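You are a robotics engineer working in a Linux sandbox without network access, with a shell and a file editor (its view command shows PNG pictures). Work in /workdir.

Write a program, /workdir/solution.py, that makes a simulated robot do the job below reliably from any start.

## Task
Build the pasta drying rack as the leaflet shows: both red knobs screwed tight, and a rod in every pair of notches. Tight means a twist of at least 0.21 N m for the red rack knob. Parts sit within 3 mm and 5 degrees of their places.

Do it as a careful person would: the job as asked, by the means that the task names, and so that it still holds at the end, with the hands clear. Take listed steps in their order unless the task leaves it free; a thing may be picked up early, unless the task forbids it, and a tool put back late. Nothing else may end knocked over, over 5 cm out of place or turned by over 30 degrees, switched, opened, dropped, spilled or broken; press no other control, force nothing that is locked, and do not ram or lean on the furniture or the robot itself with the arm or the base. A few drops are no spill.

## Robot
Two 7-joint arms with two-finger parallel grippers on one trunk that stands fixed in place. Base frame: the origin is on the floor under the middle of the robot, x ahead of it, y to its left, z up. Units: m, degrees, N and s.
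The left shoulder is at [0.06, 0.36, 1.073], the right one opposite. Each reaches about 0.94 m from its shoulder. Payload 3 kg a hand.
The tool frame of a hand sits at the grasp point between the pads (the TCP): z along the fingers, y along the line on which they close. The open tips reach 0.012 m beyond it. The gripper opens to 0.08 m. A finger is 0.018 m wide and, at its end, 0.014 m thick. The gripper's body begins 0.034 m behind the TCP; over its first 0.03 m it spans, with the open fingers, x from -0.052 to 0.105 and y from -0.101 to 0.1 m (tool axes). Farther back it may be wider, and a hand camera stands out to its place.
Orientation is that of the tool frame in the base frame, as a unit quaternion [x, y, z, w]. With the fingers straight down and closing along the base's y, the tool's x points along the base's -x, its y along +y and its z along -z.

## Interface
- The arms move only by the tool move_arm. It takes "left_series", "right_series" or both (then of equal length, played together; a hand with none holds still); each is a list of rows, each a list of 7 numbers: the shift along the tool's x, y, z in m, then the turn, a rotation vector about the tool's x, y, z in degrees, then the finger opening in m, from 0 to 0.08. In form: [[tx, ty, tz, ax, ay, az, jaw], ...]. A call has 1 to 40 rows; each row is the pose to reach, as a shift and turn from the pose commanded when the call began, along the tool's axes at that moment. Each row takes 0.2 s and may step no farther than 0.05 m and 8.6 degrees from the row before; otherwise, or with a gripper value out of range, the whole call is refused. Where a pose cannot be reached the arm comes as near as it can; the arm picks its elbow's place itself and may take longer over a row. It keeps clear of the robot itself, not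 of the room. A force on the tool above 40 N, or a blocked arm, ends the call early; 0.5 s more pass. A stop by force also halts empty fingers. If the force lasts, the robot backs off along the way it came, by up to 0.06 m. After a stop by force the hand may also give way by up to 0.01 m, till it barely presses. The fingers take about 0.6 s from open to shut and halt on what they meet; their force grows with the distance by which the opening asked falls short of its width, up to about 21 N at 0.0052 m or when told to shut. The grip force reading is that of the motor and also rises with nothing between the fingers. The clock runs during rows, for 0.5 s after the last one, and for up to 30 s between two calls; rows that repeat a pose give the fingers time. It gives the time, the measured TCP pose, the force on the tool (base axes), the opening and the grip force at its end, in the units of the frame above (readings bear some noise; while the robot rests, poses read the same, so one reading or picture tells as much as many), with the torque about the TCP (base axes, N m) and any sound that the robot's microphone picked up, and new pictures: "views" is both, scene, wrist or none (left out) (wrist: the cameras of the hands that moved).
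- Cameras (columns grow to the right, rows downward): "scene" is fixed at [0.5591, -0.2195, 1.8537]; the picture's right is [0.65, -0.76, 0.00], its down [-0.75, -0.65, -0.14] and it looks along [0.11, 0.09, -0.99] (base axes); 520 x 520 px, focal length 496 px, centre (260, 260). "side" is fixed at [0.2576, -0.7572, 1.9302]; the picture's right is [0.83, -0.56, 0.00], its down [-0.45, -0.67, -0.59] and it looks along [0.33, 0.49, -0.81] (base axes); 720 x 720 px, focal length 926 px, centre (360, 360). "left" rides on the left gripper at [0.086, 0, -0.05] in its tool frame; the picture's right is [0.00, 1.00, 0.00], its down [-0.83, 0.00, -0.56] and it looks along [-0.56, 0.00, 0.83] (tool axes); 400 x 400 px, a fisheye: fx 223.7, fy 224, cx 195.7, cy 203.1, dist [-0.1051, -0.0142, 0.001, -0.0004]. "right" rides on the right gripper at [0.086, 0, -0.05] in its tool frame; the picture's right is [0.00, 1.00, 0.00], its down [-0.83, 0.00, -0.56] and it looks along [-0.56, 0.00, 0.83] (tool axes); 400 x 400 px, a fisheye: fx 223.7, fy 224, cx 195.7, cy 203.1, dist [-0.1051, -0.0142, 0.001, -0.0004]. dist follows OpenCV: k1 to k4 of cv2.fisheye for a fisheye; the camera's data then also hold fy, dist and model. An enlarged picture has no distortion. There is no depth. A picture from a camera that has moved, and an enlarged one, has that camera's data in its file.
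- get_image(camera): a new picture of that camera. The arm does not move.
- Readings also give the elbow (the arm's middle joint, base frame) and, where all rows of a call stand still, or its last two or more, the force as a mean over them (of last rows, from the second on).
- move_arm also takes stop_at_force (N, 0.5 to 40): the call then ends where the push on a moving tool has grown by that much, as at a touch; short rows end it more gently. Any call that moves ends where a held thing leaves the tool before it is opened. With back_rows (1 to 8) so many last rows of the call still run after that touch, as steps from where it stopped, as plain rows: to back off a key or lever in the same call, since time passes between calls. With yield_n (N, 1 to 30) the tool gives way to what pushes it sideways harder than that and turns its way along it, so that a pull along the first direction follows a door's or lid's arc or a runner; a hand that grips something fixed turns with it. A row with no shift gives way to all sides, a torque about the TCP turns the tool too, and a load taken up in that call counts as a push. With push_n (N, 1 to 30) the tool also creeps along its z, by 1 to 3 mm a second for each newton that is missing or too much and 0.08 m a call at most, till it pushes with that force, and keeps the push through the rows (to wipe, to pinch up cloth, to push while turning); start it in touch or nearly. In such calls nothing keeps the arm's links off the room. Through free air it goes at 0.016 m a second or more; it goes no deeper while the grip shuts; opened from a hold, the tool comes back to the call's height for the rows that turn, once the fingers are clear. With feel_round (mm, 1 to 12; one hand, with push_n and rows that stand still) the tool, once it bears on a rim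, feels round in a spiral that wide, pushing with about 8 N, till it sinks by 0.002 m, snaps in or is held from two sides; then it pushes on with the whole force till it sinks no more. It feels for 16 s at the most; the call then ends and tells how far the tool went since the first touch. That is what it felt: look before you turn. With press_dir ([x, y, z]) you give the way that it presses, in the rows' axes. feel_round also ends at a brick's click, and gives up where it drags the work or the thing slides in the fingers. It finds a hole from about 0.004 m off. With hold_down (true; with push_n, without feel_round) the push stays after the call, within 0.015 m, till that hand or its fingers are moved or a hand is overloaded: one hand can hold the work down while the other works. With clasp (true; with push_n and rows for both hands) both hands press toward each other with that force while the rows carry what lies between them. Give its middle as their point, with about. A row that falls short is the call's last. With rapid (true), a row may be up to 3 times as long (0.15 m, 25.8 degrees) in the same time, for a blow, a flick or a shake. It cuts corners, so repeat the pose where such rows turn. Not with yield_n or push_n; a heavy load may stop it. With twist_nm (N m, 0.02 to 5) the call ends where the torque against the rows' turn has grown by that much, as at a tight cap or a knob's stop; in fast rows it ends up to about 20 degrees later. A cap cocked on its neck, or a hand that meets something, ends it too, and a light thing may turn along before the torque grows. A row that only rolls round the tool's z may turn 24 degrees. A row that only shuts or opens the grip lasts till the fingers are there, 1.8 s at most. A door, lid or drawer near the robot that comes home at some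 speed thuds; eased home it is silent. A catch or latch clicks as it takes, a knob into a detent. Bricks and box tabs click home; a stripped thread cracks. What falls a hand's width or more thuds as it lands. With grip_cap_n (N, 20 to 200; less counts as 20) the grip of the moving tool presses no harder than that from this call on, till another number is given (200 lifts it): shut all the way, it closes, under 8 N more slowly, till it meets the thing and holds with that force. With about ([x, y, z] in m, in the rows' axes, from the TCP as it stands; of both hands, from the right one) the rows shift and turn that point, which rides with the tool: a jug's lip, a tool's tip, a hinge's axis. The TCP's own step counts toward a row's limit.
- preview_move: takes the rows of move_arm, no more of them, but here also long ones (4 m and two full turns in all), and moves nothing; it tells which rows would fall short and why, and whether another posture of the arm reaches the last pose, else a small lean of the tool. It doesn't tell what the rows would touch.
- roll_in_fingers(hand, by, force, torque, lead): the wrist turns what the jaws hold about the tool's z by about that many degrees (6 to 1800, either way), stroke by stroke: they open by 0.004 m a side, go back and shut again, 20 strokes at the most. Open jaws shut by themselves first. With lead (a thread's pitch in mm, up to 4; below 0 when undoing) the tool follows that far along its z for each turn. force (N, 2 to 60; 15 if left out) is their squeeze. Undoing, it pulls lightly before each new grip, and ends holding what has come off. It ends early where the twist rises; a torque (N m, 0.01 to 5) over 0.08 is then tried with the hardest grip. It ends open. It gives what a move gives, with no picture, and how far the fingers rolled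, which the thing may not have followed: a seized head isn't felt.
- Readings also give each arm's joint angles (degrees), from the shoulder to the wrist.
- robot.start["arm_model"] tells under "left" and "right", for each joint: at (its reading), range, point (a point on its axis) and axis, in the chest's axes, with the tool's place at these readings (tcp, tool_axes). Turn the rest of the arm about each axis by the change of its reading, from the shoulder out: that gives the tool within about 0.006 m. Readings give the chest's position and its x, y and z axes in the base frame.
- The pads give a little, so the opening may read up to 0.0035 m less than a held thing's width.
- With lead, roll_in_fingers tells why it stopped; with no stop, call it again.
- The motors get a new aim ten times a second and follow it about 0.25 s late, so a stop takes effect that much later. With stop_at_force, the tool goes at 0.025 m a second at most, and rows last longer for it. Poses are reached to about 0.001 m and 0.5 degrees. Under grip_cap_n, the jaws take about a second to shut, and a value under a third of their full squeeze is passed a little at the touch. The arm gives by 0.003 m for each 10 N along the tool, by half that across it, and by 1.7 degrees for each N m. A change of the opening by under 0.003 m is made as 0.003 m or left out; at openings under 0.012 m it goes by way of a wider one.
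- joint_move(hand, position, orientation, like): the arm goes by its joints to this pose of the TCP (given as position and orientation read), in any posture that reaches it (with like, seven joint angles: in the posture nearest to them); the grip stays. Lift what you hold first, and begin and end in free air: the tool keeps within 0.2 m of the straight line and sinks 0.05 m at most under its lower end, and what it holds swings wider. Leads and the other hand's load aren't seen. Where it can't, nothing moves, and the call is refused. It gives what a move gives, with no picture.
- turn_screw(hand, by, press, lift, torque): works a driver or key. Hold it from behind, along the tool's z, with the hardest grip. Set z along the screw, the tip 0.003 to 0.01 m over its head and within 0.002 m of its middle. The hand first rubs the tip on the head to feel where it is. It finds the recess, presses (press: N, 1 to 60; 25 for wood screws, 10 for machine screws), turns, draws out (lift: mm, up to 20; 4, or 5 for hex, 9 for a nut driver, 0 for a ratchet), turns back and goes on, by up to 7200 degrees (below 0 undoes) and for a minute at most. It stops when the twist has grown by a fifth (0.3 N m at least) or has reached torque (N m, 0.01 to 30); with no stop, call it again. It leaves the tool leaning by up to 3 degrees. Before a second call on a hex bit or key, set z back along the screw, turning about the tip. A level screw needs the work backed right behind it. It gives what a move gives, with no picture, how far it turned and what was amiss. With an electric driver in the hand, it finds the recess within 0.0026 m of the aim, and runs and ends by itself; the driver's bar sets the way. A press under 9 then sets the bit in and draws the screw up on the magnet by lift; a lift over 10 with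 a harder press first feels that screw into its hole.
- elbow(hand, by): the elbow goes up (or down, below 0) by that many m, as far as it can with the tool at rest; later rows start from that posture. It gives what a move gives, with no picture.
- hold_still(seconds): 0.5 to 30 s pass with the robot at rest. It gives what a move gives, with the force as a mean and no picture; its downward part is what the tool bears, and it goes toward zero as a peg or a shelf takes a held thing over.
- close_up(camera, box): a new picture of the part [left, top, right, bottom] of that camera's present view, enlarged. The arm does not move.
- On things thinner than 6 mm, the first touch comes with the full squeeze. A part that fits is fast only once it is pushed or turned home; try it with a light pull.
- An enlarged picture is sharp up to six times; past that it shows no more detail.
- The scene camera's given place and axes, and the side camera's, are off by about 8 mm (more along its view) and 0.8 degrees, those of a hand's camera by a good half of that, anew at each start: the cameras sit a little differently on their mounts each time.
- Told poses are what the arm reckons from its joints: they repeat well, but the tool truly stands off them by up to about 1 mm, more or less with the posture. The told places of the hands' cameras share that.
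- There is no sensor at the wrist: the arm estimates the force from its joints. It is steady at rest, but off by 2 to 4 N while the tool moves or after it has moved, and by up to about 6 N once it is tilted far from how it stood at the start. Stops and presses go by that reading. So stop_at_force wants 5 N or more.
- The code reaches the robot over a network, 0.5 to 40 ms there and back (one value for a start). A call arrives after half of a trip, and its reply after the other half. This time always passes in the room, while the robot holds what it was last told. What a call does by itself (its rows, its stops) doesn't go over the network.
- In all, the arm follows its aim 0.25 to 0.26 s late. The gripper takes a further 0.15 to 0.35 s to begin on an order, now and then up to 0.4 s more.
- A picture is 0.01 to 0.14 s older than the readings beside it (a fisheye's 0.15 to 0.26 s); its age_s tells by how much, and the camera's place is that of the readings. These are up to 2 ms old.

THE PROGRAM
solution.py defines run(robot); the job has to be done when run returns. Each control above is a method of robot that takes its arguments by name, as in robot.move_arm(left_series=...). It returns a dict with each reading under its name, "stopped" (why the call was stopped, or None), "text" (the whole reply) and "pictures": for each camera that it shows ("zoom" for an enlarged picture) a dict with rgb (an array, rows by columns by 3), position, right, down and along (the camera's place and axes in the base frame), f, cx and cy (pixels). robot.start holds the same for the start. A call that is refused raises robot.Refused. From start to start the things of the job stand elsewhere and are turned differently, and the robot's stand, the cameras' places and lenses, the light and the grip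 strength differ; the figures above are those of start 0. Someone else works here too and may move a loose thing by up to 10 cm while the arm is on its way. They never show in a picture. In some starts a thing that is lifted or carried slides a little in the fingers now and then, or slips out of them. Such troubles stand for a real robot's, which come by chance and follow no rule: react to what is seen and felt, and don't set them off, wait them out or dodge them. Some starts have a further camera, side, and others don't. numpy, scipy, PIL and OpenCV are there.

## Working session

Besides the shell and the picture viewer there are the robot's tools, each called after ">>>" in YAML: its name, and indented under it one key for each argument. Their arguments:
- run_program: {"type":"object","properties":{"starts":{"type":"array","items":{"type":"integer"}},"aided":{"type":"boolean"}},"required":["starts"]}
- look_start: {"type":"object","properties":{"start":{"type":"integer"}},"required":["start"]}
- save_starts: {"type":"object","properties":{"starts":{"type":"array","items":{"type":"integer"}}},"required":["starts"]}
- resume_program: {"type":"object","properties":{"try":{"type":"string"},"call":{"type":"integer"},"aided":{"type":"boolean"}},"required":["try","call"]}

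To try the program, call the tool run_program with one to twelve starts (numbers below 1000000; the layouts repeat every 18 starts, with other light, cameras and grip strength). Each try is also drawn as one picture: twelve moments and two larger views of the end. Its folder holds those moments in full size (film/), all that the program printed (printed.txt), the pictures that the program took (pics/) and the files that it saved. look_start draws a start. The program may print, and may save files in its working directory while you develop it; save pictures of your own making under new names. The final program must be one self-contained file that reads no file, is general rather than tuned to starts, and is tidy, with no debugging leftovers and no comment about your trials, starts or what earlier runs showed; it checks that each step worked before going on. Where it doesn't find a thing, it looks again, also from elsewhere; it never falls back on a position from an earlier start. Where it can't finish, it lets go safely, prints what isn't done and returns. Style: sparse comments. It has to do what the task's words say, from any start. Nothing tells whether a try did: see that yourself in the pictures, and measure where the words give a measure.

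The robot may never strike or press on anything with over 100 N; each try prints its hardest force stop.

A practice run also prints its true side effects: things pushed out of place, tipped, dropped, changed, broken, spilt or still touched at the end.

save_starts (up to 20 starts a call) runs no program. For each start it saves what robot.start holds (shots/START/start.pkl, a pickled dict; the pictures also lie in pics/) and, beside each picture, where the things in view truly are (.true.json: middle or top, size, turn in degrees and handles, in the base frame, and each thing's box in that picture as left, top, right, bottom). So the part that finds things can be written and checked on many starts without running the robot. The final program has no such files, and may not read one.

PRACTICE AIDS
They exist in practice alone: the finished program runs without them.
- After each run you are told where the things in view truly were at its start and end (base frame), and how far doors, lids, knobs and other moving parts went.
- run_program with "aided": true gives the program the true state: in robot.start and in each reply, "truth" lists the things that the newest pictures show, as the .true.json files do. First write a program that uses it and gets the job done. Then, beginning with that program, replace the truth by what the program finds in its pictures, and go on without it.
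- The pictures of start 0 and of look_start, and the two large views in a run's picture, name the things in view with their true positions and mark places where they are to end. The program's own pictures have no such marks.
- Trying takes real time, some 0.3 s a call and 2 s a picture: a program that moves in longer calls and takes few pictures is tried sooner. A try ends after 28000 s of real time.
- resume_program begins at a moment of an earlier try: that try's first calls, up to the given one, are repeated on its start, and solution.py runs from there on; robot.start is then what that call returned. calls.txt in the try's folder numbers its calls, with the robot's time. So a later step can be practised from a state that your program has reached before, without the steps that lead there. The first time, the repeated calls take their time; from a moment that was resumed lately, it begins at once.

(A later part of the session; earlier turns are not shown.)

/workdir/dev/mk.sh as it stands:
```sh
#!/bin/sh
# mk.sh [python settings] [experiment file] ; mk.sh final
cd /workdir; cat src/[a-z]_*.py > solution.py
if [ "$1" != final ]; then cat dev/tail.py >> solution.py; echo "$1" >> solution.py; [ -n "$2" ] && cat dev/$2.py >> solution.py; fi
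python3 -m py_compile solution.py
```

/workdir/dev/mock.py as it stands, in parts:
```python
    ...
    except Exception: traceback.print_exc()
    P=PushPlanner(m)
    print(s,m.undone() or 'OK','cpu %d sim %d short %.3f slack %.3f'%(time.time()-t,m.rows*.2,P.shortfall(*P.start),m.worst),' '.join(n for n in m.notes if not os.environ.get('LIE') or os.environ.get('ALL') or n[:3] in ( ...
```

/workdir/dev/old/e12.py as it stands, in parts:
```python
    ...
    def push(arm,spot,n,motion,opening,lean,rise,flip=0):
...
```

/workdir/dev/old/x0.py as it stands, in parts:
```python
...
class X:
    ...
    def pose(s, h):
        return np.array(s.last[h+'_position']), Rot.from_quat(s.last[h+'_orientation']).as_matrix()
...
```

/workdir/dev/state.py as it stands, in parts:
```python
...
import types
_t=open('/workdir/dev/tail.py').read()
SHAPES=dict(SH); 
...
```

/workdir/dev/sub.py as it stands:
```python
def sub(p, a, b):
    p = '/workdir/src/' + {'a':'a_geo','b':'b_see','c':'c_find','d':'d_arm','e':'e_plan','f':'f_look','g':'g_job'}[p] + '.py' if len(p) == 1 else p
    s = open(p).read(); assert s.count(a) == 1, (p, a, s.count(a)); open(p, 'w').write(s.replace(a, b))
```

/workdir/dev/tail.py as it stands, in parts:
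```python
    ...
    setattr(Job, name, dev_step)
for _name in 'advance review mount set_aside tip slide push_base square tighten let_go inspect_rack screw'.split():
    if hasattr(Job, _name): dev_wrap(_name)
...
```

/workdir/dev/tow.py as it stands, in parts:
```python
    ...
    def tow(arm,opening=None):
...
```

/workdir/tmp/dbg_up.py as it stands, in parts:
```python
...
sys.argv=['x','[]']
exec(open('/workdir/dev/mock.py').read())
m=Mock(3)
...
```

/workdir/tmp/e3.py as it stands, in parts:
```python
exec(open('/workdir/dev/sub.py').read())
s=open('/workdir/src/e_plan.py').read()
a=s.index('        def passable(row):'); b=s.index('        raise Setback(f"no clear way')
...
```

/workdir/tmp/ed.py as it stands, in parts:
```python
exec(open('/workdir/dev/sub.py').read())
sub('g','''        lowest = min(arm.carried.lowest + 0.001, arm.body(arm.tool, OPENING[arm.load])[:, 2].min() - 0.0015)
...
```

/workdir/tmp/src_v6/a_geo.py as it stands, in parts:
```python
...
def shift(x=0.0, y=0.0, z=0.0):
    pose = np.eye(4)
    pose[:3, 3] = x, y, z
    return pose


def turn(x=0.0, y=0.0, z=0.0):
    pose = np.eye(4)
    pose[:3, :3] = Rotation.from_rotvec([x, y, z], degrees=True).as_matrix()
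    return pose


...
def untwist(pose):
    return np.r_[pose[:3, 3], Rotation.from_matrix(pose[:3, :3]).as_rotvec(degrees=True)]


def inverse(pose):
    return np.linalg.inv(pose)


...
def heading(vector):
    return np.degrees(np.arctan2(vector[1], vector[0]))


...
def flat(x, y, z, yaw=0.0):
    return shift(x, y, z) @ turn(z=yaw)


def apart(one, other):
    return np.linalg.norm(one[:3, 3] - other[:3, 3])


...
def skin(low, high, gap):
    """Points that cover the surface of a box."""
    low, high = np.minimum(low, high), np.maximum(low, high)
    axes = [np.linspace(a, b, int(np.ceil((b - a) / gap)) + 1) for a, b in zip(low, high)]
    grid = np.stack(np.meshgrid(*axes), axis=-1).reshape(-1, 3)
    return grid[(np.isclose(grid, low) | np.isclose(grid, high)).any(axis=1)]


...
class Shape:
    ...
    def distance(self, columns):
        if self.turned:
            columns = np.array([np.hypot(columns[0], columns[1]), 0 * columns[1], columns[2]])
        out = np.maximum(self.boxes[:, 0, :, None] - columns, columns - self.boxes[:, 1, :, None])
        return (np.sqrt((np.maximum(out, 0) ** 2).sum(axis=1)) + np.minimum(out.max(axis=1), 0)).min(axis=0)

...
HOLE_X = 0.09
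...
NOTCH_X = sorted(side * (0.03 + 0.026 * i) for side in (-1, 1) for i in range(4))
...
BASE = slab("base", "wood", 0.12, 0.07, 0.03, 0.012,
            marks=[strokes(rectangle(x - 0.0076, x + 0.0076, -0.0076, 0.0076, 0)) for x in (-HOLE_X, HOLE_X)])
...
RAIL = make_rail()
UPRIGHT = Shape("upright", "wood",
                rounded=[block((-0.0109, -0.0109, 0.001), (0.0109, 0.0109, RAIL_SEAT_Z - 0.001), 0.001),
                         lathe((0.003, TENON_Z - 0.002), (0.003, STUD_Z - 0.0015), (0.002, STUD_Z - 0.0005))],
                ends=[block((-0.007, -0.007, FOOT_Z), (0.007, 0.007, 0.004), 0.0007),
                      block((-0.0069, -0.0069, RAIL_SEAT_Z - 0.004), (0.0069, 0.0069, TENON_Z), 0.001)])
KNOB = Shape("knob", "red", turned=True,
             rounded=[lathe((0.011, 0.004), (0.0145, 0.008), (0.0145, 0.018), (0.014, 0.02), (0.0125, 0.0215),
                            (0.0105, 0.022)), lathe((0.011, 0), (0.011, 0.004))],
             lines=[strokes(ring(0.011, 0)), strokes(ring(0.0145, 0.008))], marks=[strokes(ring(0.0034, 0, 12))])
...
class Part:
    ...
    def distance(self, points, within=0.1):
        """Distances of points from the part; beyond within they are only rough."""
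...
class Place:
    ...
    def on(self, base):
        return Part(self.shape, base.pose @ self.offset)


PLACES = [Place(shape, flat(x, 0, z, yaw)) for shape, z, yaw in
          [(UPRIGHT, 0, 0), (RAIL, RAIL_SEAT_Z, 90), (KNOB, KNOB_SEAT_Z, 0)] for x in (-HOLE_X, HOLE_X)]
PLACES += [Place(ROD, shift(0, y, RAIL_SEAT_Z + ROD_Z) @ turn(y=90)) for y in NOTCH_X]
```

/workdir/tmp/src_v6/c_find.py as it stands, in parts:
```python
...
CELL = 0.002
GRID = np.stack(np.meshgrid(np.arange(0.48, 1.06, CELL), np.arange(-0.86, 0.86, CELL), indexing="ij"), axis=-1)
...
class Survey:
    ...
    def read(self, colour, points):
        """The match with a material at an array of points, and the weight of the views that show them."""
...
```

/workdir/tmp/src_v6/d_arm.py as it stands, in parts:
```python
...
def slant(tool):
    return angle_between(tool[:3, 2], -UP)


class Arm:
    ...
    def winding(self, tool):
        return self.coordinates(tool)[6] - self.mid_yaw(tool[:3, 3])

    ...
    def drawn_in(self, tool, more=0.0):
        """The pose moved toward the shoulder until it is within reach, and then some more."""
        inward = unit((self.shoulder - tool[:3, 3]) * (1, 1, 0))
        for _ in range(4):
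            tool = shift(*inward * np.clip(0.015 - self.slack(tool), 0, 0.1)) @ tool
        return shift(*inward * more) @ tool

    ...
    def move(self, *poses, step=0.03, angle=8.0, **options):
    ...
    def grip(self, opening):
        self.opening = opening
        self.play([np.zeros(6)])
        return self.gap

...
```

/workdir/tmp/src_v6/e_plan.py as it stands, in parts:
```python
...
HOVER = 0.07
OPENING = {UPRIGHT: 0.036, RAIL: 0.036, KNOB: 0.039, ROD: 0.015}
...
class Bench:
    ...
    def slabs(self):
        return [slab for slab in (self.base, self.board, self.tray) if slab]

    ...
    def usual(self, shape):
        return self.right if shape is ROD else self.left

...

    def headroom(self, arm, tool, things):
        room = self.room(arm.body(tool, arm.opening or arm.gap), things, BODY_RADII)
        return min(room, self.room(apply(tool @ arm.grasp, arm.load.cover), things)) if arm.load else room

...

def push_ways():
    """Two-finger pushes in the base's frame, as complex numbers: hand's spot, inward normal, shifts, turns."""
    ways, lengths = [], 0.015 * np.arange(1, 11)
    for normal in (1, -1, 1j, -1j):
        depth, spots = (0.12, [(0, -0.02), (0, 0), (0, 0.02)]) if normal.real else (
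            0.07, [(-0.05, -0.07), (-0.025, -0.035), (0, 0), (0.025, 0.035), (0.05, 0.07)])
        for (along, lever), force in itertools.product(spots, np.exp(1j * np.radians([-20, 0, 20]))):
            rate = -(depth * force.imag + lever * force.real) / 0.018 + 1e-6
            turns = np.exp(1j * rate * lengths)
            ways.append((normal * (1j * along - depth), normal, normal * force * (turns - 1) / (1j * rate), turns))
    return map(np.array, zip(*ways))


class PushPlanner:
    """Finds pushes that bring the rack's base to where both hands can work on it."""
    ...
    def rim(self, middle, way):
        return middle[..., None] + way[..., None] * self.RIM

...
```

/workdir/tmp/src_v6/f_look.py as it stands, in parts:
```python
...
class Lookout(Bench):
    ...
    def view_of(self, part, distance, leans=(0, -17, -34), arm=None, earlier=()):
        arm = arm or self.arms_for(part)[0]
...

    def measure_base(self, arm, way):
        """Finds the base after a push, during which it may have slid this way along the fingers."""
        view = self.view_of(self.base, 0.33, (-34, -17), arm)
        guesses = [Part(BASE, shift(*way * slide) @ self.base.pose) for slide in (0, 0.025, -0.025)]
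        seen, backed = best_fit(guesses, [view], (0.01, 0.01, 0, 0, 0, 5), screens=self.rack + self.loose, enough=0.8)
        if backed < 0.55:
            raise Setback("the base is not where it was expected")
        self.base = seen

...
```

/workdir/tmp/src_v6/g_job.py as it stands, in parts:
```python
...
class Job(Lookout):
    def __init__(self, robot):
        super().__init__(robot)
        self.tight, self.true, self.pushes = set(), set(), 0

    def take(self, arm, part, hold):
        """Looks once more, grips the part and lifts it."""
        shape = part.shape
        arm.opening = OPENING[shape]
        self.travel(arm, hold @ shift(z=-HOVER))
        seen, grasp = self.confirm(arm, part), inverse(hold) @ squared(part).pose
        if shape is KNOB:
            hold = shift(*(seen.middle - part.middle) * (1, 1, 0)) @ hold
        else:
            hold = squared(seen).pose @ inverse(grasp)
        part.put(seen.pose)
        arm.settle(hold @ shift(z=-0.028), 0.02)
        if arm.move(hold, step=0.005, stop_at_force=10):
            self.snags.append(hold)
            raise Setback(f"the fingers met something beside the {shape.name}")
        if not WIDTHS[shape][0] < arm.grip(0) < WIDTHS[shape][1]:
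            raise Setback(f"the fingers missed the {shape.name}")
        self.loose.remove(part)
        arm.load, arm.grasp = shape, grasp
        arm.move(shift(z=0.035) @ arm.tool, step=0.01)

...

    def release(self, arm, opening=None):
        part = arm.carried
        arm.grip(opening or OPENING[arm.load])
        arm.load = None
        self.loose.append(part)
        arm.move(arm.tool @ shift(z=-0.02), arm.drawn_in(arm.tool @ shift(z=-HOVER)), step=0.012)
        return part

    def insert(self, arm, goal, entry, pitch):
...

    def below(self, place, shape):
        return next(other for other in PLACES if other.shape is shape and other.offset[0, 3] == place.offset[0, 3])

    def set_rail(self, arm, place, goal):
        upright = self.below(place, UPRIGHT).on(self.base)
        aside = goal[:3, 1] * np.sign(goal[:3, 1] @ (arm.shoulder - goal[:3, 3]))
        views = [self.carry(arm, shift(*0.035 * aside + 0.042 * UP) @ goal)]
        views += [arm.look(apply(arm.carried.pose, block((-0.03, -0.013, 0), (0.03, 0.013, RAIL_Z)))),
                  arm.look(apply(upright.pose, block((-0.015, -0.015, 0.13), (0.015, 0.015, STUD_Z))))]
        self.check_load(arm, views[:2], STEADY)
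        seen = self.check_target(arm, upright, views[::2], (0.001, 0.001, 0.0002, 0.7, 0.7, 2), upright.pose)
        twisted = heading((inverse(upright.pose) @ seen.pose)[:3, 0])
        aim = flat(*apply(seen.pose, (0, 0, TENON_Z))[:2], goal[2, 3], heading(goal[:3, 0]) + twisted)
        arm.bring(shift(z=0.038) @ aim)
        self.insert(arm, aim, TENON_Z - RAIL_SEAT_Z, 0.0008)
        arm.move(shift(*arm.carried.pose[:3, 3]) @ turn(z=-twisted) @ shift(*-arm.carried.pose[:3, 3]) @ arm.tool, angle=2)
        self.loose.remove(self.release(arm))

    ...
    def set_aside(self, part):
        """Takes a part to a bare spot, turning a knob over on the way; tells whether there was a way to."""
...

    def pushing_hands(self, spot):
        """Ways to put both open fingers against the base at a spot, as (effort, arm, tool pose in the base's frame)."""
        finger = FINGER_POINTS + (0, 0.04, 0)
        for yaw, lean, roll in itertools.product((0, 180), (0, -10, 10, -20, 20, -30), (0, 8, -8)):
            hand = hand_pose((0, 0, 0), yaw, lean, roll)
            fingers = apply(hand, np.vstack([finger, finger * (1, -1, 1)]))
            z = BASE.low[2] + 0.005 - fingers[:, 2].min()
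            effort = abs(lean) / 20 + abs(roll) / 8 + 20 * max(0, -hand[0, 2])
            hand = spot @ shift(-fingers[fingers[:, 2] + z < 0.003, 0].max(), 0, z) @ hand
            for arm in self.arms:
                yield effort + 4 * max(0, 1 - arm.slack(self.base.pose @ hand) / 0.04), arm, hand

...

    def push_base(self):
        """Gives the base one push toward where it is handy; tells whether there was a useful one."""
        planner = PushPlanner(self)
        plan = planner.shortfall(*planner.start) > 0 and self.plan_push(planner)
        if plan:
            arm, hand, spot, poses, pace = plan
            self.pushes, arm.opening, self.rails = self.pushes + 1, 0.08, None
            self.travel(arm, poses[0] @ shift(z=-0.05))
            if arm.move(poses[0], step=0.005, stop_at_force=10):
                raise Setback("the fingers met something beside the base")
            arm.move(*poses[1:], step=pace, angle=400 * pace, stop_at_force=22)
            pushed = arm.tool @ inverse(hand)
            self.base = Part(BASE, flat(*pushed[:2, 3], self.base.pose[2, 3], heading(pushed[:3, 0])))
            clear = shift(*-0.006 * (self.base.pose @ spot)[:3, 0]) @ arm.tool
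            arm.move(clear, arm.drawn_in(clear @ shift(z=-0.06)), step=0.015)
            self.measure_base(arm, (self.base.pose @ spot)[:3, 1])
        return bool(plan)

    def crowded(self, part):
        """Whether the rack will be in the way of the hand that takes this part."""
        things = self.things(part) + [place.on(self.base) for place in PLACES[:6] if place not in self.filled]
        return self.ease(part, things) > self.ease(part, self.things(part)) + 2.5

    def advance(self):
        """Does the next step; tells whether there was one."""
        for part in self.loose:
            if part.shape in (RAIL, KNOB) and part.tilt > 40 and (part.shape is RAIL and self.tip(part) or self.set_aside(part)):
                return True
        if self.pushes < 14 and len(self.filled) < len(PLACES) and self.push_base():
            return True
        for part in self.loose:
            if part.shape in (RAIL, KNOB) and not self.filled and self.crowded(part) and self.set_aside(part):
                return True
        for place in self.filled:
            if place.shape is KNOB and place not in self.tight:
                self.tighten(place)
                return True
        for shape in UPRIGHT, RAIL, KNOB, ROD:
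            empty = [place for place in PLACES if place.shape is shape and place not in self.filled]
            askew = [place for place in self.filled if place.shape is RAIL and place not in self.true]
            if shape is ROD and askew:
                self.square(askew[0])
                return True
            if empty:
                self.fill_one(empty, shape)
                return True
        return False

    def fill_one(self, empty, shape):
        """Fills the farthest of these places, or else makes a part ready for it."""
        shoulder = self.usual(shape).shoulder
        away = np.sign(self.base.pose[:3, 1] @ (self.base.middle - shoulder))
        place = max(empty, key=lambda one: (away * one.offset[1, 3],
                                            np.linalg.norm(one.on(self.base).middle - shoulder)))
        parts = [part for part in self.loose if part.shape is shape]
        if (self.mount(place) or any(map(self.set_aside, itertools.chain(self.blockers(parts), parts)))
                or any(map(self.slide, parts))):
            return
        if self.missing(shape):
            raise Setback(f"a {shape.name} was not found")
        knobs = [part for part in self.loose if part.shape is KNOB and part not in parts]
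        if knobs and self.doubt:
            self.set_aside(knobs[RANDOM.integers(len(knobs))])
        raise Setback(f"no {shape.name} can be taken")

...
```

```bash
cd /workdir; cat > tmp/ed1.py <<'E'
exec(open('/workdir/dev/sub.py').read())
import re
p='/workdir/src/e_plan.py'; s=open(p).read()
s=s[:s.index('def push_ways():')]+'''class TowPlanner:
    """Finds a turn, a straight run and another turn that bring the base to where both hands can work on it.

    Points and directions on the table are complex numbers.
    """

    TURNS, RUNS = 7.5 * np.arange(13), 0.0125 * np.arange(15)
    RIM = np.array([complex(x, y) for x, y, _ in skin((-0.118, -0.068, 0), (0.118, 0.068, 0), 0.025)
                    if abs(x) > 0.11 or abs(y) > 0.06])

    def __init__(self, bench):
        self.left, self.right = (complex(*arm.shoulder[:2]) for arm in bench.arms)
        self.bench, self.middle, self.way = bench, complex(*bench.base.pose[:2, 3]), complex(*bench.base.pose[:2, 0])
        self.lacking = self.shortfall(self.middle, self.way)

    def least(self, plan, middle, way):
        """The least value of a plan of the table under the base's rim."""
        cells = (np.expand_dims(middle, -1) + np.expand_dims(way, -1) * self.RIM - complex(*GRID[0, 0])) / CELL
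        return plan[np.rint(cells.real).astype(int).clip(0, plan.shape[0] - 1),
                    np.rint(cells.imag).astype(int).clip(0, plan.shape[1] - 1)].min(axis=-1)

    def shortfall(self, middle, way, spare=0.0):
        """By how much holes or rods lie out of reach, or the base stands over the table's edge."""
        total = np.maximum(0, spare - 0.008 - self.least(self.bench.brink, middle, way))
        for side in (-1, 1):
            rod = middle + side * NOTCH_X[-1] * 1j * way - self.right
            total += np.maximum(0, abs(middle + side * HOLE_X * way - self.left) - 0.78 + spare)
            total += np.maximum(0, abs(rod) - 0.8 - 0.095 * abs((rod / way).imag) / abs(rod) + spare)
        return total

    def ways(self, place):
        """Useful tows by the upright at a place, as (score, place, direction of the run, turn, run, turn)."""
        points = GRID.reshape(-1, 2)
        free = np.min([thing.distance(np.c_[points, np.full(len(points), thing.middle[2])], 0.12)
                       for thing in self.bench.slabs[1:] + self.bench.loose], axis=0).reshape(GRID.shape[:2])
        hole = place.offset[0, 3]
        for run, one, other in itertools.product((1, -1, 1j, -1j), (1, -1), (1, -1)):
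            first, length, last = np.meshgrid(one * self.TURNS, self.RUNS, other * self.TURNS, indexing="ij")
            middle = self.middle + self.way * np.exp(1j * np.radians(first)) * run * length
            way = self.way * np.exp(1j * np.radians(first + last))
            gap, edge = self.least(free, middle, way), self.least(self.bench.brink, middle, way)
            reach = -np.minimum(abs(middle + hole * way - self.left), abs(middle + hole * way - self.right))
            safe = np.all([value > min(wanted, value[0, 0, 0] - 0.002)
                           for value, wanted in [(gap, 0.015), (edge, -0.025), (reach, -0.8)]], axis=0)
            for stage in safe[:, 0, 0], safe[:, :, 0], safe:
                np.logical_and.accumulate(stage, axis=-1, out=stage)
            effort = (abs(first) + abs(last)) / 90 + length * (5 if run == np.sign(hole) else 12)
            score = (effort + 300 * self.shortfall(middle, way, 0.008) + 25 * self.shortfall(middle, way, 0.03)
                     + 25 * (0.06 - gap).clip(0))
            useful = safe & (self.shortfall(middle, way) <= 0.8 * self.lacking)
            for at in sorted(zip(*np.nonzero(useful)), key=score.__getitem__)[:25]:
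                yield score[at], place, np.array([run.real, run.imag, 0]), first[at], length[at], last[at]

'''
s=s.replace('''    def headroom(self, arm, tool, things):''','''    def plan_tow(self):
        """The arm, the upright that it grips, its pose there and the base's poses on the way; or None."""
        planner, base, others = TowPlanner(self), self.base.pose, self.slabs[1:] + self.loose
        bare = [place for place in self.filled if place.shape is UPRIGHT and place.beside(RAIL) not in self.filled]
        tows = sorted((tow for place in bare for tow in planner.ways(place)), key=lambda tow: tow[0])
        for _, place, run, first, length, last in tows[:120]:
            upright = place.on(self.base)
            things = [thing for thing in self.things() if apart(thing.pose, upright.pose) > 0.001]
            steps = [base @ turn(z=first * one) @ shift(*run * length * two) @ turn(z=last * three)
                     for share in np.linspace(0.25, 3, 12) for one, two, three in [(share - np.arange(3)).clip(0, 1)]]
            # Only a pull along the fingers' closing line does not tip the base.
            options = [(effort + self.strain(arm, hold, OPENING[UPRIGHT], things, upright), arm, hold)
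                       for effort, hold in holds(upright) for arm in self.arms if abs(hold[:3, 1] @ base[:3, :3] @ run) > 0.9]
            for strain, arm, hold in sorted(options, key=lambda option: option[0]):
                tools = [hold] + [step @ inverse(base) @ hold for step in steps]
                if (strain < 6 and np.abs(np.diff([arm.winding(tool) for tool in tools])).max() < 90
                        and all(self.strain(arm, tool, OPENING[UPRIGHT], others) < 4.5 for tool in tools[::-1])):
                    return arm, upright, hold, steps
        return None

    def headroom(self, arm, tool, things):''')
open(p,'w').write(s)
sub('a','''        return Part(self.shape, base.pose @ self.offset)
''','''        return Part(self.shape, base.pose @ self.offset)

    def beside(self, shape):
        """The place of that shape at the same end of the base."""
        return next(other for other in PLACES if other.shape is shape and other.offset[0, 3] == self.offset[0, 3])
''')
p='/workdir/src/g_job.py'; s=open(p).read()
s=s[:s.index('    def below(self')]+s[s.index('    def set_rail('):]
s=re.sub(r'self\.below\(place, (\w+)\)',r'place.beside(\1)',s)
s=s[:s.index('    def pushing_hands')]+'''    def tow(self):
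        """Moves the base, by an upright that stands in it, to where it is handy; tells whether there was a way to."""
        plan = self.plan_tow()
        if plan:
            arm, upright, hold, steps = plan
            self.tows, self.rails = self.tows + 1, None
            self.clamp(arm, upright, hold)
            link = inverse(self.base.pose) @ arm.tool
            arm.move(*[step @ link for step in steps], step=0.004, angle=2, stop_at_force=28)
            towed = arm.tool @ inverse(link)
            self.base = Part(BASE, flat(*towed[:2, 3], self.base.pose[2, 3], heading(towed[:3, 0])))
            self.withdraw(arm, OPENING[UPRIGHT])
            self.measure_base(arm)
        return bool(plan)

'''+s[s.index('    def crowded('):]
open(p,'w').write(s)
sub('g','''    def take(self, arm, part, hold):
        """Looks once more, grips the part and lifts it."""''','''    def clamp(self, arm, part, hold):
        """Looks once more and grips the part; gives its pose in the tool's frame."""''')
sub('g','''        self.loose.remove(part)
        arm.load, arm.grasp = shape, grasp
''','''        return grasp

    def take(self, arm, part, hold):
        arm.grasp, arm.load = self.clamp(arm, part, hold), part.shape
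        self.loose.remove(part)
''')
sub('g','''    def release(self, arm, opening=None):
        part = arm.carried
        arm.grip(opening or OPENING[arm.load])
        arm.load = None
        self.loose.append(part)
        arm.move(arm.tool @ shift(z=-0.02), arm.drawn_in(arm.tool @ shift(z=-HOVER)), step=0.012)
        return part
''','''    def withdraw(self, arm, opening):
        arm.grip(opening)
        arm.move(arm.tool @ shift(z=-0.02), arm.drawn_in(arm.tool @ shift(z=-HOVER)), step=0.012)

    def release(self, arm):
        part, arm.load = arm.carried, None
        self.loose.append(part)
        self.withdraw(arm, OPENING[part.shape])
        return part
''')
sub('g','self.tight, self.true, self.pushes = set(), set(), 0','self.tight, self.true, self.tows = set(), set(), 0')
sub('g','''        if self.pushes < 14 and len(self.filled) < len(PLACES) and self.push_base():
            return True
        for part in self.loose:
            if part.shape in (RAIL, KNOB) and not self.filled and self.crowded(part) and self.set_aside(part):
''','''        if self.tows < 6 and TowPlanner(self).lacking and (self.tow() if self.filled else self.fill(self.order(UPRIGHT)[-1])):
            return True
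        for part in self.loose:
            if part.shape in (RAIL, KNOB) and len(self.filled) < 2 and self.crowded(part) and self.set_aside(part):
''')
sub('g','''            empty = [place for place in PLACES if place.shape is shape and place not in self.filled]
            askew''','''            askew''')
sub('g','''            if empty:
                self.fill_one(empty, shape)
                return True
        return False

    def fill_one(self, empty, shape):
        """Fills the farthest of these places, or else makes a part ready for it."""
        shoulder = self.usual(shape).shoulder
        away = np.sign(self.base.pose[:3, 1] @ (self.base.middle - shoulder))
        place = max(empty, key=lambda one: (away * one.offset[1, 3],
                                            np.linalg.norm(one.on(self.base).middle - shoulder)))
        parts''','''            for place in self.order(shape):
                return self.fill(place)
        return False

    def order(self, shape):
        """The empty places for a shape, the farthest first."""
        shoulder = self.usual(shape).shoulder
        away = np.sign(self.base.pose[:3, 1] @ (self.base.middle - shoulder))
        return sorted((place for place in PLACES if place.shape is shape and place not in self.filled), reverse=True,
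                      key=lambda place: (away * place.offset[1, 3], np.linalg.norm(place.on(self.base).middle - shoulder)))

    def fill(self, place):
        """Fills a place, or else makes a part ready for it."""
        shape = place.shape
        parts''')
sub('g','''                or any(map(self.slide, parts))):
            return
''','''                or any(map(self.slide, parts))):
            return True
''')
sub('f','''    def measure_base(self, arm, way):
        """Finds the base after a push, during which it may have slid this way along the fingers."""
        view = self.view_of(self.base, 0.33, (-34, -17), arm)
        guesses = [Part(BASE, shift(*way * slide) @ self.base.pose) for slide in (0, 0.025, -0.025)]
''','''    def measure_base(self, arm):
        """Finds the base after a tow, in which it lags behind the hand."""
        view = self.view_of(self.base, 0.36, (-34, -17), arm)
        guesses = [Part(BASE, self.base.pose @ turn(z=lag)) for lag in (0, 5, -5)]
''')
sub('/workdir/dev/mock.py','''    def push_base(self):
        ok=super().push_base()
        if ok: self.notes.append('push(''','''    def tow(self):
        self.width=.022; plan=self.plan_tow
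        def p():
            r=plan()
            if r: 
                L=[untwist(inverse(self.base.pose)@r[3][i]) for i in (3,7,11)]; run=(inverse(r[3][3])@r[3][7])[:2,3]
                self.notes.append('[%s sl%d hole%+.2f turn%d run(%.3f,%.3f) turn%d]'%(r[0].side[0],slant(r[2]),(inverse(self.base.pose)@r[1].pose)[0,3],L[0][5],*run,L[2][5]-L[1][5]))
            return r
        self.plan_tow=p; ok=super().tow(); del self.plan_tow
        if ok: self.notes.append('tow(''')
sub('/workdir/dev/mock.py','P=PushPlanner(m)','P=TowPlanner(m)')
sub('/workdir/dev/mock.py','P.shortfall(*P.start)','P.lacking')
sub('/workdir/dev/tail.py','slide push_base square','slide tow square')
E
python tmp/ed1.py; sh dev/mk.sh "MAX_SETBACKS=4"; cat dev/lib.py | head -12; (N=32 timeout 550 python dev/mock.py "range(0,9)" > tmp/m1.txt 2>&1 & N=32 timeout 550 python dev/mock.py "range(9,18)" > tmp/m2.txt 2>&1; wait); cat tmp/m1.txt tmp/m2.txt | cut -c1-420
```

```text
import pickle, json, glob, sys, time, os
sys.path.insert(0,'/workdir/tmp')
from mont import mont
for f in sorted(glob.glob('/workdir/src/[a-z]_*.py')): exec(compile(open(f).read(), f, 'exec'))
np.set_printoptions(suppress=True, linewidth=200, precision=4)
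def views_of(path):
    out=[]
    for e in pickle.load(open(path,'rb')):
        if 'pic' not in e: continue
        v=View(e['pic'],e['tool'],e['mount'],[Part(FINGER,p) for p in e['screens']]); v.tag=e['tag']; v.mount=e['mount']; v.entry=e; out.append(v)
    return out
def truth_of(start):
0 OK cpu 11 sim 450 short 0.000 slack 0.009 knoL25>46@0.65,0.58 knoL25>25@0.69,0.48 knoL25>46@0.65,0.60 knoL25>46@0.72,0.50 uprL20>20 [r sl20 hole+0.09 turn-7 run(-0.000,0.037) turn-14] tow(0.700,-0.018,59) uprL20>20 raiL8>8 raiL8>8 knoL0 knoL0 rodR7>0 rodR0>37 rodR0>37 rodR0>37 rodR0>0 rodR7>37 rodR7>37 rodR15>37
1 OK cpu 6 sim 407 short 0.000 slack 0.020 knoL25>46@0.63,0.65 knoL47>25@0.71,0.66 knoL25>46@0.63,0.65 uprL20>20 [l sl20 hole+0.09 turn-14 run(0.000,0.075) turn0] tow(0.674,0.098,89) uprL20>20 raiL8>8 raiL8>8 knoL0 knoL0 rodR7>22 rodR0>37 rodR0>37 rodR0>37 rodR0>0 rodR0>37 rodR7>37 rodR15>37
2 OK cpu 8 sim 434 short 0.000 slack 0.021 knoL25>46@0.68,0.58 knoL25>46@0.70,0.60 uprL20>20 [r sl20 hole-0.09 turn7 run(-0.112,0.000) turn0] tow(0.678,0.094,4) uprL20>20 raiL8>8 raiL8>8 knoL0 knoL0 rodR7>15 rodR0>37 rodR0>37 rodR0>37 rodR0>0 rodR7>37 rodR0>37 rodR15>37
3 OK cpu 9 sim 451 short 0.000 slack 0.021 knoL47>25@0.65,0.66 knoL25>46@0.69,0.66 uprL20>20 [l sl20 hole-0.09 turn60 run(-0.125,0.000) turn-7] tow(0.682,0.103,10) uprL20>20 raiL8>8 knoL0>0@0.62,0.68 raiL8>8 knoL0 knoL0 rodR7>15 rodR0>37 rodR0>37 rodR7>37 rodR0>0 rodR0>37 rodR7>37 rodR15>37
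4 OK cpu 5 sim 383 short 0.000 slack 0.015 uprL20>20 [l sl20 hole-0.09 turn7 run(-0.000,-0.113) turn0] tow(0.677,0.084,-87) knoL0>0@0.70,0.65 uprL20>20 raiL8>8 raiL8>8 knoL0 knoL0 rodR0>22 rodR0>37 rodR0>37 rodR0>37 rodR0>0 rodR0>37 rodR0>37 rodR15>37
5 OK cpu 10 sim 408 short 0.000 slack 0.022 raiL8>8@0.72,0.58 knoL47>25@0.65,0.56 tip knoL25>46@0.62,0.55 uprL20>20 uprL20>20 raiL8>8 raiL8>8 knoL0 knoL0 rodR7>30 rodR0>37 rodR0>37 rodR0>37 rodR0>0 rodR7>37 rodR7>37 rodR15>37
6 OK cpu 8 sim 392 short 0.000 slack 0.019 knoL25>46@0.63,0.65 knoL25>46@0.65,0.65 uprL20>20 [l sl20 hole+0.09 turn7 run(0.050,-0.000) turn0] tow(0.702,0.082,-129) uprL20>20 raiL8>8 raiL8>8 knoL0 knoL0 rodR7>15 rodR0>37 rodR0>37 rodR0>37 rodR0>0 rodR7>37 rodR7>37 rodR15>37
7 OK cpu 10 sim 453 short 0.000 slack 0.022 raiL8>7@0.72,0.60 knoL25>46@0.62,0.57 tip knoL0>0@0.67,0.56 knoL25>46@0.64,0.55 uprL20>20 [l sl20 hole+0.09 turn29 run(0.050,-0.000) turn0] tow(0.703,0.074,-133) uprL20>20 raiL8>8 raiL8>8 knoL0 knoL0 rodR7>7 rodR0>37 rodR0>37 rodR0>37 rodR0>0 rodR7>37 rodR7>37 rodR15>37
8 OK cpu 7 sim 420 short 0.000 slack 0.019 knoL0>0@0.67,0.53 knoL25>46@0.68,0.55 uprL20>20 [r sl20 hole+0.09 turn22 run(0.000,-0.050) turn7] tow(0.724,0.022,-116) uprL20>20 raiL8>8 slide raiL8>8 knoL0 knoL0 rodR7>15 rodR0>37 rodR0>37 rodR0>37 rodR0>0 rodR7>37 rodR7>37 rodR15>37
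9 OK cpu 12 sim 412 short 0.000 slack 0.021 knoL25>46@0.70,0.65 knoL25>46@0.72,0.60 uprL20>20 [r sl20 hole-0.09 turn14 run(0.000,0.062) turn0] tow(0.725,0.027,63) uprL20>20 raiL8>8 slide raiL8>8 knoL0 knoL0 rodR7>15 rodR0>37 rodR0>37 rodR0>37 rodR7>0 rodR7>37 rodR7>37 rodR15>37
10 OK cpu 8 sim 414 short 0.000 slack 0.015 knoL25>46@0.65,0.58 knoL25>46@0.68,0.53 uprL20>20 [r sl20 hole+0.09 turn7 run(0.100,0.000) turn-82] tow(0.699,-0.009,62) uprL20>20 raiL8>8 raiL8>8 knoL0 knoL0 rodR7>7 rodR0>37 rodR0>37 rodR0>37 rodR0>0 rodR7>37 rodR0>37 rodR15>37
11 OK cpu 4 sim 374 short 0.000 slack 0.018 uprL20>20 [l sl20 hole-0.09 turn-7 run(-0.088,0.000) turn7] tow(0.701,0.073,27) uprL20>20 raiL8>8 raiL8>8 knoL0 knoL0 rodR7>0 rodR0>37 rodR0>37 rodR0>37 rodR0>0 rodR7>37 rodR7>37 rodR15>37
12 OK cpu 16 sim 433 short 0.000 slack 0.015 knoL25>46@0.65,0.65 knoL25>46@0.75,0.62 knoL25>46@0.65,0.65 knoL25>46@0.75,0.62 uprL20>20 [l sl20 hole-0.09 turn-7 run(-0.000,-0.050) turn0] tow(0.712,0.044,-117) uprL20>20 raiL8>8 raiL8>8 knoL0 knoL0 rodR7>15 rodR0>37 rodR0>37 rodR0>37 rodR0>0 rodR7>37 rodR7>37 rodR15>37
13 OK cpu 8 sim 425 short 0.000 slack 0.028 knoL47>25@0.65,0.63 knoL25>46@0.65,0.65 uprL20>20 [r sl20 hole-0.09 turn45 run(-0.088,-0.000) turn22] tow(0.700,0.065,37) uprL20>20 raiL8>8 raiL8>8 knoL0 knoL0 rodR7>0 rodR0>37 rodR0>37 rodR0>37 rodR0>0 rodR7>37 rodR7>37 rodR15>37
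14 OK cpu 4 sim 369 short 0.000 slack 0.019 uprL20>20 [r sl20 hole+0.09 turn14 run(0.087,-0.000) turn67] tow(0.696,-0.019,-120) uprL20>20 raiL8>8 raiL8>8 knoL0 knoL0 rodR7>0 rodR0>37 rodR0>37 rodR0>37 rodR0>0 rodR7>37 rodR7>37 rodR15>37
15 OK cpu 6 sim 417 short 0.000 slack 0.015 uprL20>20 knoL0>25@0.65,0.66 knoL25>46@0.68,0.58 [r sl20 hole+0.09 turn52 run(0.100,-0.000) turn29] tow(0.708,0.059,-137) uprL20>20 raiL8>8 raiL8>8 knoL0 knoL0 rodR7>0 rodR0>37 rodR0>37 rodR0>37 rodR0>0 rodR7>37 rodR0>37 rodR15>37
16 OK cpu 10 sim 442 short 0.000 slack 0.033 knoL25>46@0.65,0.60 knoL0>0@0.74,0.56 knoL25>46@0.65,0.65 knoL25>46@0.72,0.57 uprL20>20 [r sl20 hole-0.09 turn0 run(-0.037,0.000) turn-37] tow(0.674,0.053,-72) uprL20>20 raiL8>8 raiL8>8 knoL0 knoL0 rodR7>22 rodR0>37 rodR0>37 rodR0>37 rodR0>0 rodR7>37 rodR7>37 rodR15>37
17 OK cpu 4 sim 365 short 0.000 slack 0.030 uprL20>20 [r sl20 hole-0.09 turn59 run(-0.062,0.000) turn7] tow(0.696,0.070,59) uprL20>20 raiL8>8 raiL8>8 knoL0 knoL0 rodR7>15 rodR0>37 rodR0>37 rodR0>37 rodR0>0 rodR7>37 rodR7>37 rodR15>37
```

```bash
cd /workdir; python - <<'E'
exec(open('/workdir/dev/sub.py').read())
sub('e','''            options = [(effort + self.strain(arm, hold, OPENING[UPRIGHT], things, upright), arm, hold)
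                       for effort, hold in holds(upright) for arm in self.arms if abs(hold[:3, 1] @ base[:3, :3] @ run) > 0.9]''','''            options = [(effort + rank + self.strain(arm, hold, OPENING[UPRIGHT], things, upright), arm, hold)
                       for effort, hold in holds(upright) if abs(hold[:3, 1] @ base[:3, :3] @ run) > 0.9
                       for rank, arm in enumerate(self.arms)]''')
E
sh dev/mk.sh "MAX_SETBACKS=5"
```

```text
(no output)
```

>>> run_program:
  starts: [20,22,28,21]
  aided: true

```text
start 20: the program ran to its end; ended at 1029 s after 613 calls; force stops 0; side effects: none; picture: runs/041_start20/film.png
truly, at the start (base frame, m): pasta rack base middle [0.79, 0.103, 0.755], turned -3.0 degrees; pasta rack upright middle [0.789, 0.264, 0.843], turned -91.0 degrees; notched rail middle [0.705, 0.395, 0.765], turned -91.0 degrees; pasta rack upright middle [0.719, 0.265, 0.843], turned -91.0 degrees; notched rail middle [0.705, 0.337, 0.765], turned -91.0 degrees; drying rod middle [0.66, -0.322, 0.76], turned 178.0 degrees; drying rod middle [0.689, -0.323, 0.76], turned -2.0 degrees; drying rod middle [0.72, -0.324, 0.76], turned 178.0 degrees; drying rod middle [0.75, -0.325, 0.76], turned 178.0 degrees; drying rod middle [0.78, -0.327, 0.76], turned 178.0 degrees; drying rod middle [0.81, -0.328, 0.76], turned 178.0 degrees; drying rod middle [0.839, -0.329, 0.76], turned -2.0 degrees; drying rod middle [0.87, -0.33, 0.76], turned 178.0 degrees; red rack knob middle [0.644, 0.183, 0.751], turned -28.0 degrees; red rack knob middle [0.626, 0.293, 0.767], turned -125.0 degrees; pasta rack parts board middle [0.705, 0.325, 0.752], turned -91.0 degrees
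truly, at the end (base frame, m): pasta rack base middle [0.684, 0.098, 0.755], turned 4.0 degrees; pasta rack upright middle [0.774, 0.105, 0.85], turned -84.0 degrees; notched rail middle [0.594, 0.092, 0.929], turned -175.0 degrees; pasta rack upright middle [0.594, 0.092, 0.85], turned -177.0 degrees; notched rail middle [0.774, 0.105, 0.929], turned -176.0 degrees; drying rod middle [0.677, 0.206, 0.934], turned 94.0 degrees; drying rod middle [0.678, 0.18, 0.934], turned 94.0 degrees; drying rod middle [0.68, 0.154, 0.934], turned 94.0 degrees; drying rod middle [0.682, 0.128, 0.934], turned 95.0 degrees; drying rod middle [0.687, 0.068, 0.934], turned 94.0 degrees; drying rod middle [0.688, 0.043, 0.934], turned 94.0 degrees; drying rod middle [0.691, 0.017, 0.934], turned 94.0 degrees; drying rod middle [0.693, -0.009, 0.934], turned 94.0 degrees; red rack knob middle [0.594, 0.092, 0.949], turned 111.0 degrees; red rack knob middle [0.774, 0.105, 0.949], turned -133.0 degrees; orange tea towel middle [0.718, -0.627, 0.761], its own corners [[0.66, -0.525, 0.741], [0.747, -0.556, 0.741], [0.809, -0.573, 0.741], [0.709, -0.737, 0.741]], 25% lying open
[613] the rack is built
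calls 613 views 93 real 1441

start 22: the program ran to its end; ended at 1188 s after 794 calls; force stops 0; side effects: none; picture: runs/041_start22/film.png
truly, at the start (base frame, m): pasta rack base middle [0.789, 0.089, 0.755], turned -95.0 degrees; pasta rack upright middle [0.835, 0.317, 0.843], turned -88.0 degrees; notched rail middle [0.697, 0.433, 0.765], turned -91.0 degrees; pasta rack upright middle [0.765, 0.314, 0.843], turned -88.0 degrees; notched rail middle [0.748, 0.386, 0.765], turned -88.0 degrees; drying rod middle [0.668, -0.288, 0.76], turned 170.0 degrees; drying rod middle [0.697, -0.293, 0.76], turned -10.0 degrees; drying rod middle [0.728, -0.298, 0.76], turned 170.0 degrees; drying rod middle [0.757, -0.303, 0.76], turned 170.0 degrees; drying rod middle [0.787, -0.308, 0.76], turned 170.0 degrees; drying rod middle [0.816, -0.313, 0.76], turned 170.0 degrees; drying rod middle [0.845, -0.318, 0.76], turned -10.0 degrees; drying rod middle [0.876, -0.323, 0.76], turned 170.0 degrees; red rack knob middle [0.682, 0.276, 0.767], turned 27.0 degrees; red rack knob middle [0.625, 0.292, 0.767], turned 98.0 degrees; pasta rack parts board middle [0.748, 0.374, 0.752], turned -88.0 degrees
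truly, at the end (base frame, m): pasta rack base middle [0.689, 0.083, 0.755], turned -83.0 degrees; pasta rack upright middle [0.699, -0.007, 0.85], turned 5.0 degrees; notched rail middle [0.699, -0.007, 0.929], turned 97.0 degrees; pasta rack upright middle [0.678, 0.172, 0.85], turned 98.0 degrees; notched rail middle [0.678, 0.172, 0.929], turned -84.0 degrees; drying rod middle [0.796, 0.096, 0.934], turned 6.0 degrees; drying rod middle [0.77, 0.091, 0.934], turned 7.0 degrees; drying rod middle [0.744, 0.089, 0.934], turned 7.0 degrees; drying rod middle [0.719, 0.086, 0.934], turned 7.0 degrees; drying rod middle [0.659, 0.079, 0.934], turned -174.0 degrees; drying rod middle [0.633, 0.076, 0.934], turned 7.0 degrees; drying rod middle [0.608, 0.074, 0.934], turned 6.0 degrees; drying rod middle [0.582, 0.071, 0.934], turned 6.0 degrees; red rack knob middle [0.678, 0.172, 0.949], turned -9.0 degrees; red rack knob middle [0.699, -0.007, 0.949], turned -52.0 degrees; orange tea towel middle [0.718, -0.577, 0.761], its own corners [[0.66, -0.475, 0.741], [0.747, -0.506, 0.741], [0.809, -0.523, 0.741], [0.709, -0.687, 0.741]], 25% lying open
[253] setback: the upright does not go home
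[794] the rack is built
calls 794 views 111 real 1626

start 28: the program ran to its end; ended at 1001 s after 619 calls; force stops 0; side effects: none; picture: runs/041_start28/film.png
truly, at the start (base frame, m): pasta rack base middle [0.781, -0.066, 0.755], turned 138.0 degrees; pasta rack upright middle [0.836, 0.222, 0.843], turned -90.0 degrees; notched rail middle [0.835, 0.37, 0.765], turned 73.0 degrees; pasta rack upright middle [0.766, 0.222, 0.843], turned -90.0 degrees; notched rail middle [0.751, 0.294, 0.765], turned -90.0 degrees; drying rod middle [0.663, -0.365, 0.76], turned 177.0 degrees; drying rod middle [0.692, -0.367, 0.76], turned -3.0 degrees; drying rod middle [0.723, -0.369, 0.76], turned 177.0 degrees; drying rod middle [0.753, -0.371, 0.76], turned 177.0 degrees; drying rod middle [0.783, -0.373, 0.76], turned 177.0 degrees; drying rod middle [0.813, -0.374, 0.76], turned 177.0 degrees; drying rod middle [0.842, -0.376, 0.76], turned -3.0 degrees; drying rod middle [0.873, -0.378, 0.76], turned 177.0 degrees; red rack knob middle [0.701, 0.221, 0.767], turned -90.0 degrees; red rack knob middle [0.785, 0.142, 0.751], turned 62.0 degrees; rod board middle [0.767, -0.372, 0.752], turned -93.0 degrees
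truly, at the end (base frame, m): pasta rack base middle [0.701, -0.014, 0.755], turned 67.0 degrees; pasta rack upright middle [0.666, -0.097, 0.85], turned -113.0 degrees; notched rail middle [0.737, 0.068, 0.929], turned 66.0 degrees; pasta rack upright middle [0.737, 0.068, 0.85], turned 156.0 degrees; notched rail middle [0.666, -0.097, 0.929], turned -113.0 degrees; drying rod middle [0.8, -0.06, 0.934], turned 157.0 degrees; drying rod middle [0.777, -0.046, 0.934], turned -23.0 degrees; drying rod middle [0.753, -0.037, 0.934], turned -23.0 degrees; drying rod middle [0.729, -0.026, 0.934], turned -23.0 degrees; drying rod middle [0.674, -0.001, 0.934], turned 157.0 degrees; drying rod middle [0.65, 0.009, 0.934], turned -23.0 degrees; drying rod middle [0.626, 0.019, 0.934], turned 157.0 degrees; drying rod middle [0.603, 0.029, 0.934], turned -23.0 degrees; red rack knob middle [0.666, -0.097, 0.949], turned -157.0 degrees; red rack knob middle [0.737, 0.068, 0.949], turned 58.0 degrees; orange tea towel middle [0.718, -0.677, 0.761], its own corners [[0.66, -0.575, 0.741], [0.747, -0.606, 0.741], [0.809, -0.623, 0.741], [0.709, -0.787, 0.741]], 25% lying open
[619] the rack is built
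calls 619 views 92 real 1466

start 21: the program ran to its end; ended at 1212 s after 776 calls; force stops 0; side effects: none; picture: runs/041_start21/film.png
truly, at the start (base frame, m): pasta rack base middle [0.801, 0.142, 0.755], turned -42.0 degrees; pasta rack upright middle [0.81, 0.384, 0.843], turned -102.0 degrees; notched rail middle [0.739, 0.546, 0.765], turned 90.0 degrees; pasta rack upright middle [0.742, 0.398, 0.843], turned -102.0 degrees; notched rail middle [0.697, 0.48, 0.765], turned -102.0 degrees; drying rod middle [0.666, -0.168, 0.76], turned 172.0 degrees; drying rod middle [0.694, -0.172, 0.76], turned -8.0 degrees; drying rod middle [0.725, -0.176, 0.76], turned 172.0 degrees; drying rod middle [0.755, -0.181, 0.76], turned 172.0 degrees; drying rod middle [0.784, -0.185, 0.76], turned 172.0 degrees; drying rod middle [0.814, -0.189, 0.76], turned 172.0 degrees; drying rod middle [0.843, -0.194, 0.76], turned -8.0 degrees; drying rod middle [0.873, -0.198, 0.76], turned 172.0 degrees; red rack knob middle [0.695, 0.33, 0.751], turned -32.0 degrees; red rack knob middle [0.698, 0.432, 0.767], turned 65.0 degrees; pasta rack parts board middle [0.74, 0.46, 0.752], turned -102.0 degrees
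truly, at the end (base frame, m): pasta rack base middle [0.684, 0.104, 0.755], turned 13.0 degrees; pasta rack upright middle [0.771, 0.125, 0.85], turned -168.0 degrees; notched rail middle [0.771, 0.125, 0.929], turned 15.0 degrees; pasta rack upright middle [0.596, 0.084, 0.85], turned -76.0 degrees; notched rail middle [0.596, 0.084, 0.929], turned -167.0 degrees; drying rod middle [0.659, 0.21, 0.934], turned 103.0 degrees; drying rod middle [0.664, 0.184, 0.934], turned 103.0 degrees; drying rod middle [0.671, 0.159, 0.934], turned 103.0 degrees; drying rod middle [0.677, 0.134, 0.934], turned 103.0 degrees; drying rod middle [0.691, 0.075, 0.934], turned 103.0 degrees; drying rod middle [0.698, 0.05, 0.934], turned 103.0 degrees; drying rod middle [0.705, 0.025, 0.934], turned -77.0 degrees; drying rod middle [0.709, 0.0, 0.934], turned -77.0 degrees; red rack knob middle [0.771, 0.125, 0.949], turned 152.0 degrees; red rack knob middle [0.596, 0.084, 0.949], turned 48.0 degrees; orange tea towel middle [0.718, -0.477, 0.761], its own corners [[0.66, -0.375, 0.741], [0.747, -0.406, 0.741], [0.809, -0.423, 0.741], [0.709, -0.587, 0.741]], 25% lying open
[703] setback: stopped in row 8 (right hand): the held thing left the tool; the commanded pose is now the measured one
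[776] the rack is built
calls 776 views 111 real 1708
```

```bash
cd /workdir; for r in 20 22 28 21; do echo == $r; grep -n "stop_at_force': 28\|measure_base.*0\.[0-9][0-9] mid\|FIT base.*measure_base" runs/041_start$r/log.txt | cut -c1-250; done; grep -n "^==\|PRINT" runs/041_start22/log.txt | head -24 | cut -c1-120
```

```text
== 20
268:139 t224 move L 40 tow {'stop_at_force': 28} [0.592  0.0888 0.9168] yaw-85.1 sl20 F [7.3, 0.6, -1.6] T [0.23, 0.02, -0.13] gap 0.0216 33.1 q 34 17 -9 122 36 34 -89
269:140 t226 move L 4 tow {'stop_at_force': 28} [0.5898 0.0879 0.9169] yaw-85.6 sl20 F [7.9, -0.4, -1.3] T [0.37, -0.24, -0.04] gap 0.0216 32.5 q 34 17 -9 122 35 35 -88
275:   FIT base [30] measure_base 0.91 mid [0.6851 0.0978 0.7555] yaw-175.3 tilt0.0 moved [ 6.2  2.8  0.  -0.  -0.   0. ] err [ 1.1 -0.2  0.5] true yaw 5.0 tilt 0
== 22
637:356 t462 move L 40 tow {'stop_at_force': 28} [0.6739 0.1693 0.9162] yaw-84.6 sl20 F [7.5, -0.1, 1.0] T [0.15, -0.05, 0.23] gap 0.022 34.8 q -2 25 18 111 18 38 -85
638:357 t464 move L 4 tow {'stop_at_force': 28} [0.6723 0.1688 0.9161] yaw-85.1 sl20 F [7.3, -0.4, 0.1] T [0.15, -0.15, 0.23] gap 0.022 34.9 q -2 25 18 111 18 39 -85
644:   FIT base [49] measure_base 0.90 mid [0.6889 0.0829 0.755 ] yaw96.6 tilt0.0 moved [12.  -0.3  0.   0.  -0.   3.4] err [ 0.9 -0.1  0. ] true yaw -83.0 tilt 0
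== 28
300:149 t246 move L 40 tow {'stop_at_force': 28} [0.6303 0.048  0.9173] yaw49.7 sl20 F [-1.3, -1.7, 1.9] T [0.19, -0.25, 0.42] gap 0.0215 36.4 q 79 41 -53 106 16 45 73
301:150 t254 move L 40 tow {'stop_at_force': 28} [0.7134 0.0779 0.9164] yaw-9.0 sl21 F [3.7, 1.4, -0.4] T [-0.27, 0.2, 0.37] gap 0.0218 35.3 q 47 34 -25 104 17 24 5
302:151 t257 move L 12 tow {'stop_at_force': 28} [0.7377 0.0677 0.9165] yaw-27.4 sl20 F [1.0, -0.7, -0.8] T [-0.15, -0.07, 0.32] gap 0.0218 36.3 q 38 36 -16 97 21 28 -18
308:   FIT base [30] measure_base 0.87 mid [ 0.7012 -0.0144  0.7555] yaw66.8 tilt0.0 moved [ 6.5 -3.5 -0.   0.  -0.   3.6] err [ 0.2 -0.4  0.5] true yaw 67.0 tilt 0
== 21
359:149 t241 move L 40 tow {'stop_at_force': 28} [0.7135 0.1224 0.9166] yaw-78.0 sl20 F [0.7, 0.9, -0.3] T [0.03, 0.6, -0.37] gap 0.0219 37.4 q 14 31 3 100 25 41 -78
360:150 t250 move L 40 tow {'stop_at_force': 28} [0.5974 0.0781 0.9169] yaw-74.3 sl20 F [4.0, -2.5, 1.3] T [-0.14, -0.09, 0.57] gap 0.0215 37.3 q 22 17 4 123 30 27 -73
361:151 t251 move L 4 tow {'stop_at_force': 28} [0.5937 0.085  0.9168] yaw-79.3 sl20 F [2.6, -3.6, 3.8] T [0.23, 0.05, 0.48] gap 0.0215 37.4 q 20 17 4 123 29 30 -78
367:   FIT base [31] measure_base 0.92 mid [0.6836 0.1038 0.7554] yaw-166.9 tilt0.0 moved [ 2.3  0.2  0.  -0.   0.   2.1] err [-0.4 -0.2  0.4] true yaw 13.0 tilt 0
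3:== let_go call 2 real 1 []
4:== review call 2 real 1 []
163:== advance call 67 real 124 []
164:== mount call 67 real 124 ['place1']
426:== SETBACK in mount the upright does not go home
427:== SETBACK in advance the upright does not go home
428:PRINT setback: the upright does not go home
429:== let_go call 253 real 379 []
441:== review call 263 real 398 []
468:== inspect_rack call 286 real 424 []
597:== advance call 324 real 486 []
598:== mount call 324 real 486 ['place1']
625:== advance call 346 real 524 []
626:== tow call 346 real 524 []
645:== advance call 362 real 561 []
646:== mount call 362 real 562 ['place0']
680:== advance call 390 real 611 []
681:== mount call 390 real 611 ['place2']
712:== advance call 416 real 672 []
713:== mount call 416 real 672 ['place3']
742:== advance call 438 real 722 []
743:== mount call 438 real 722 ['place4']
769:== screw call 458 real 767 ['place4']
825:== advance call 509 real 1032 []
```

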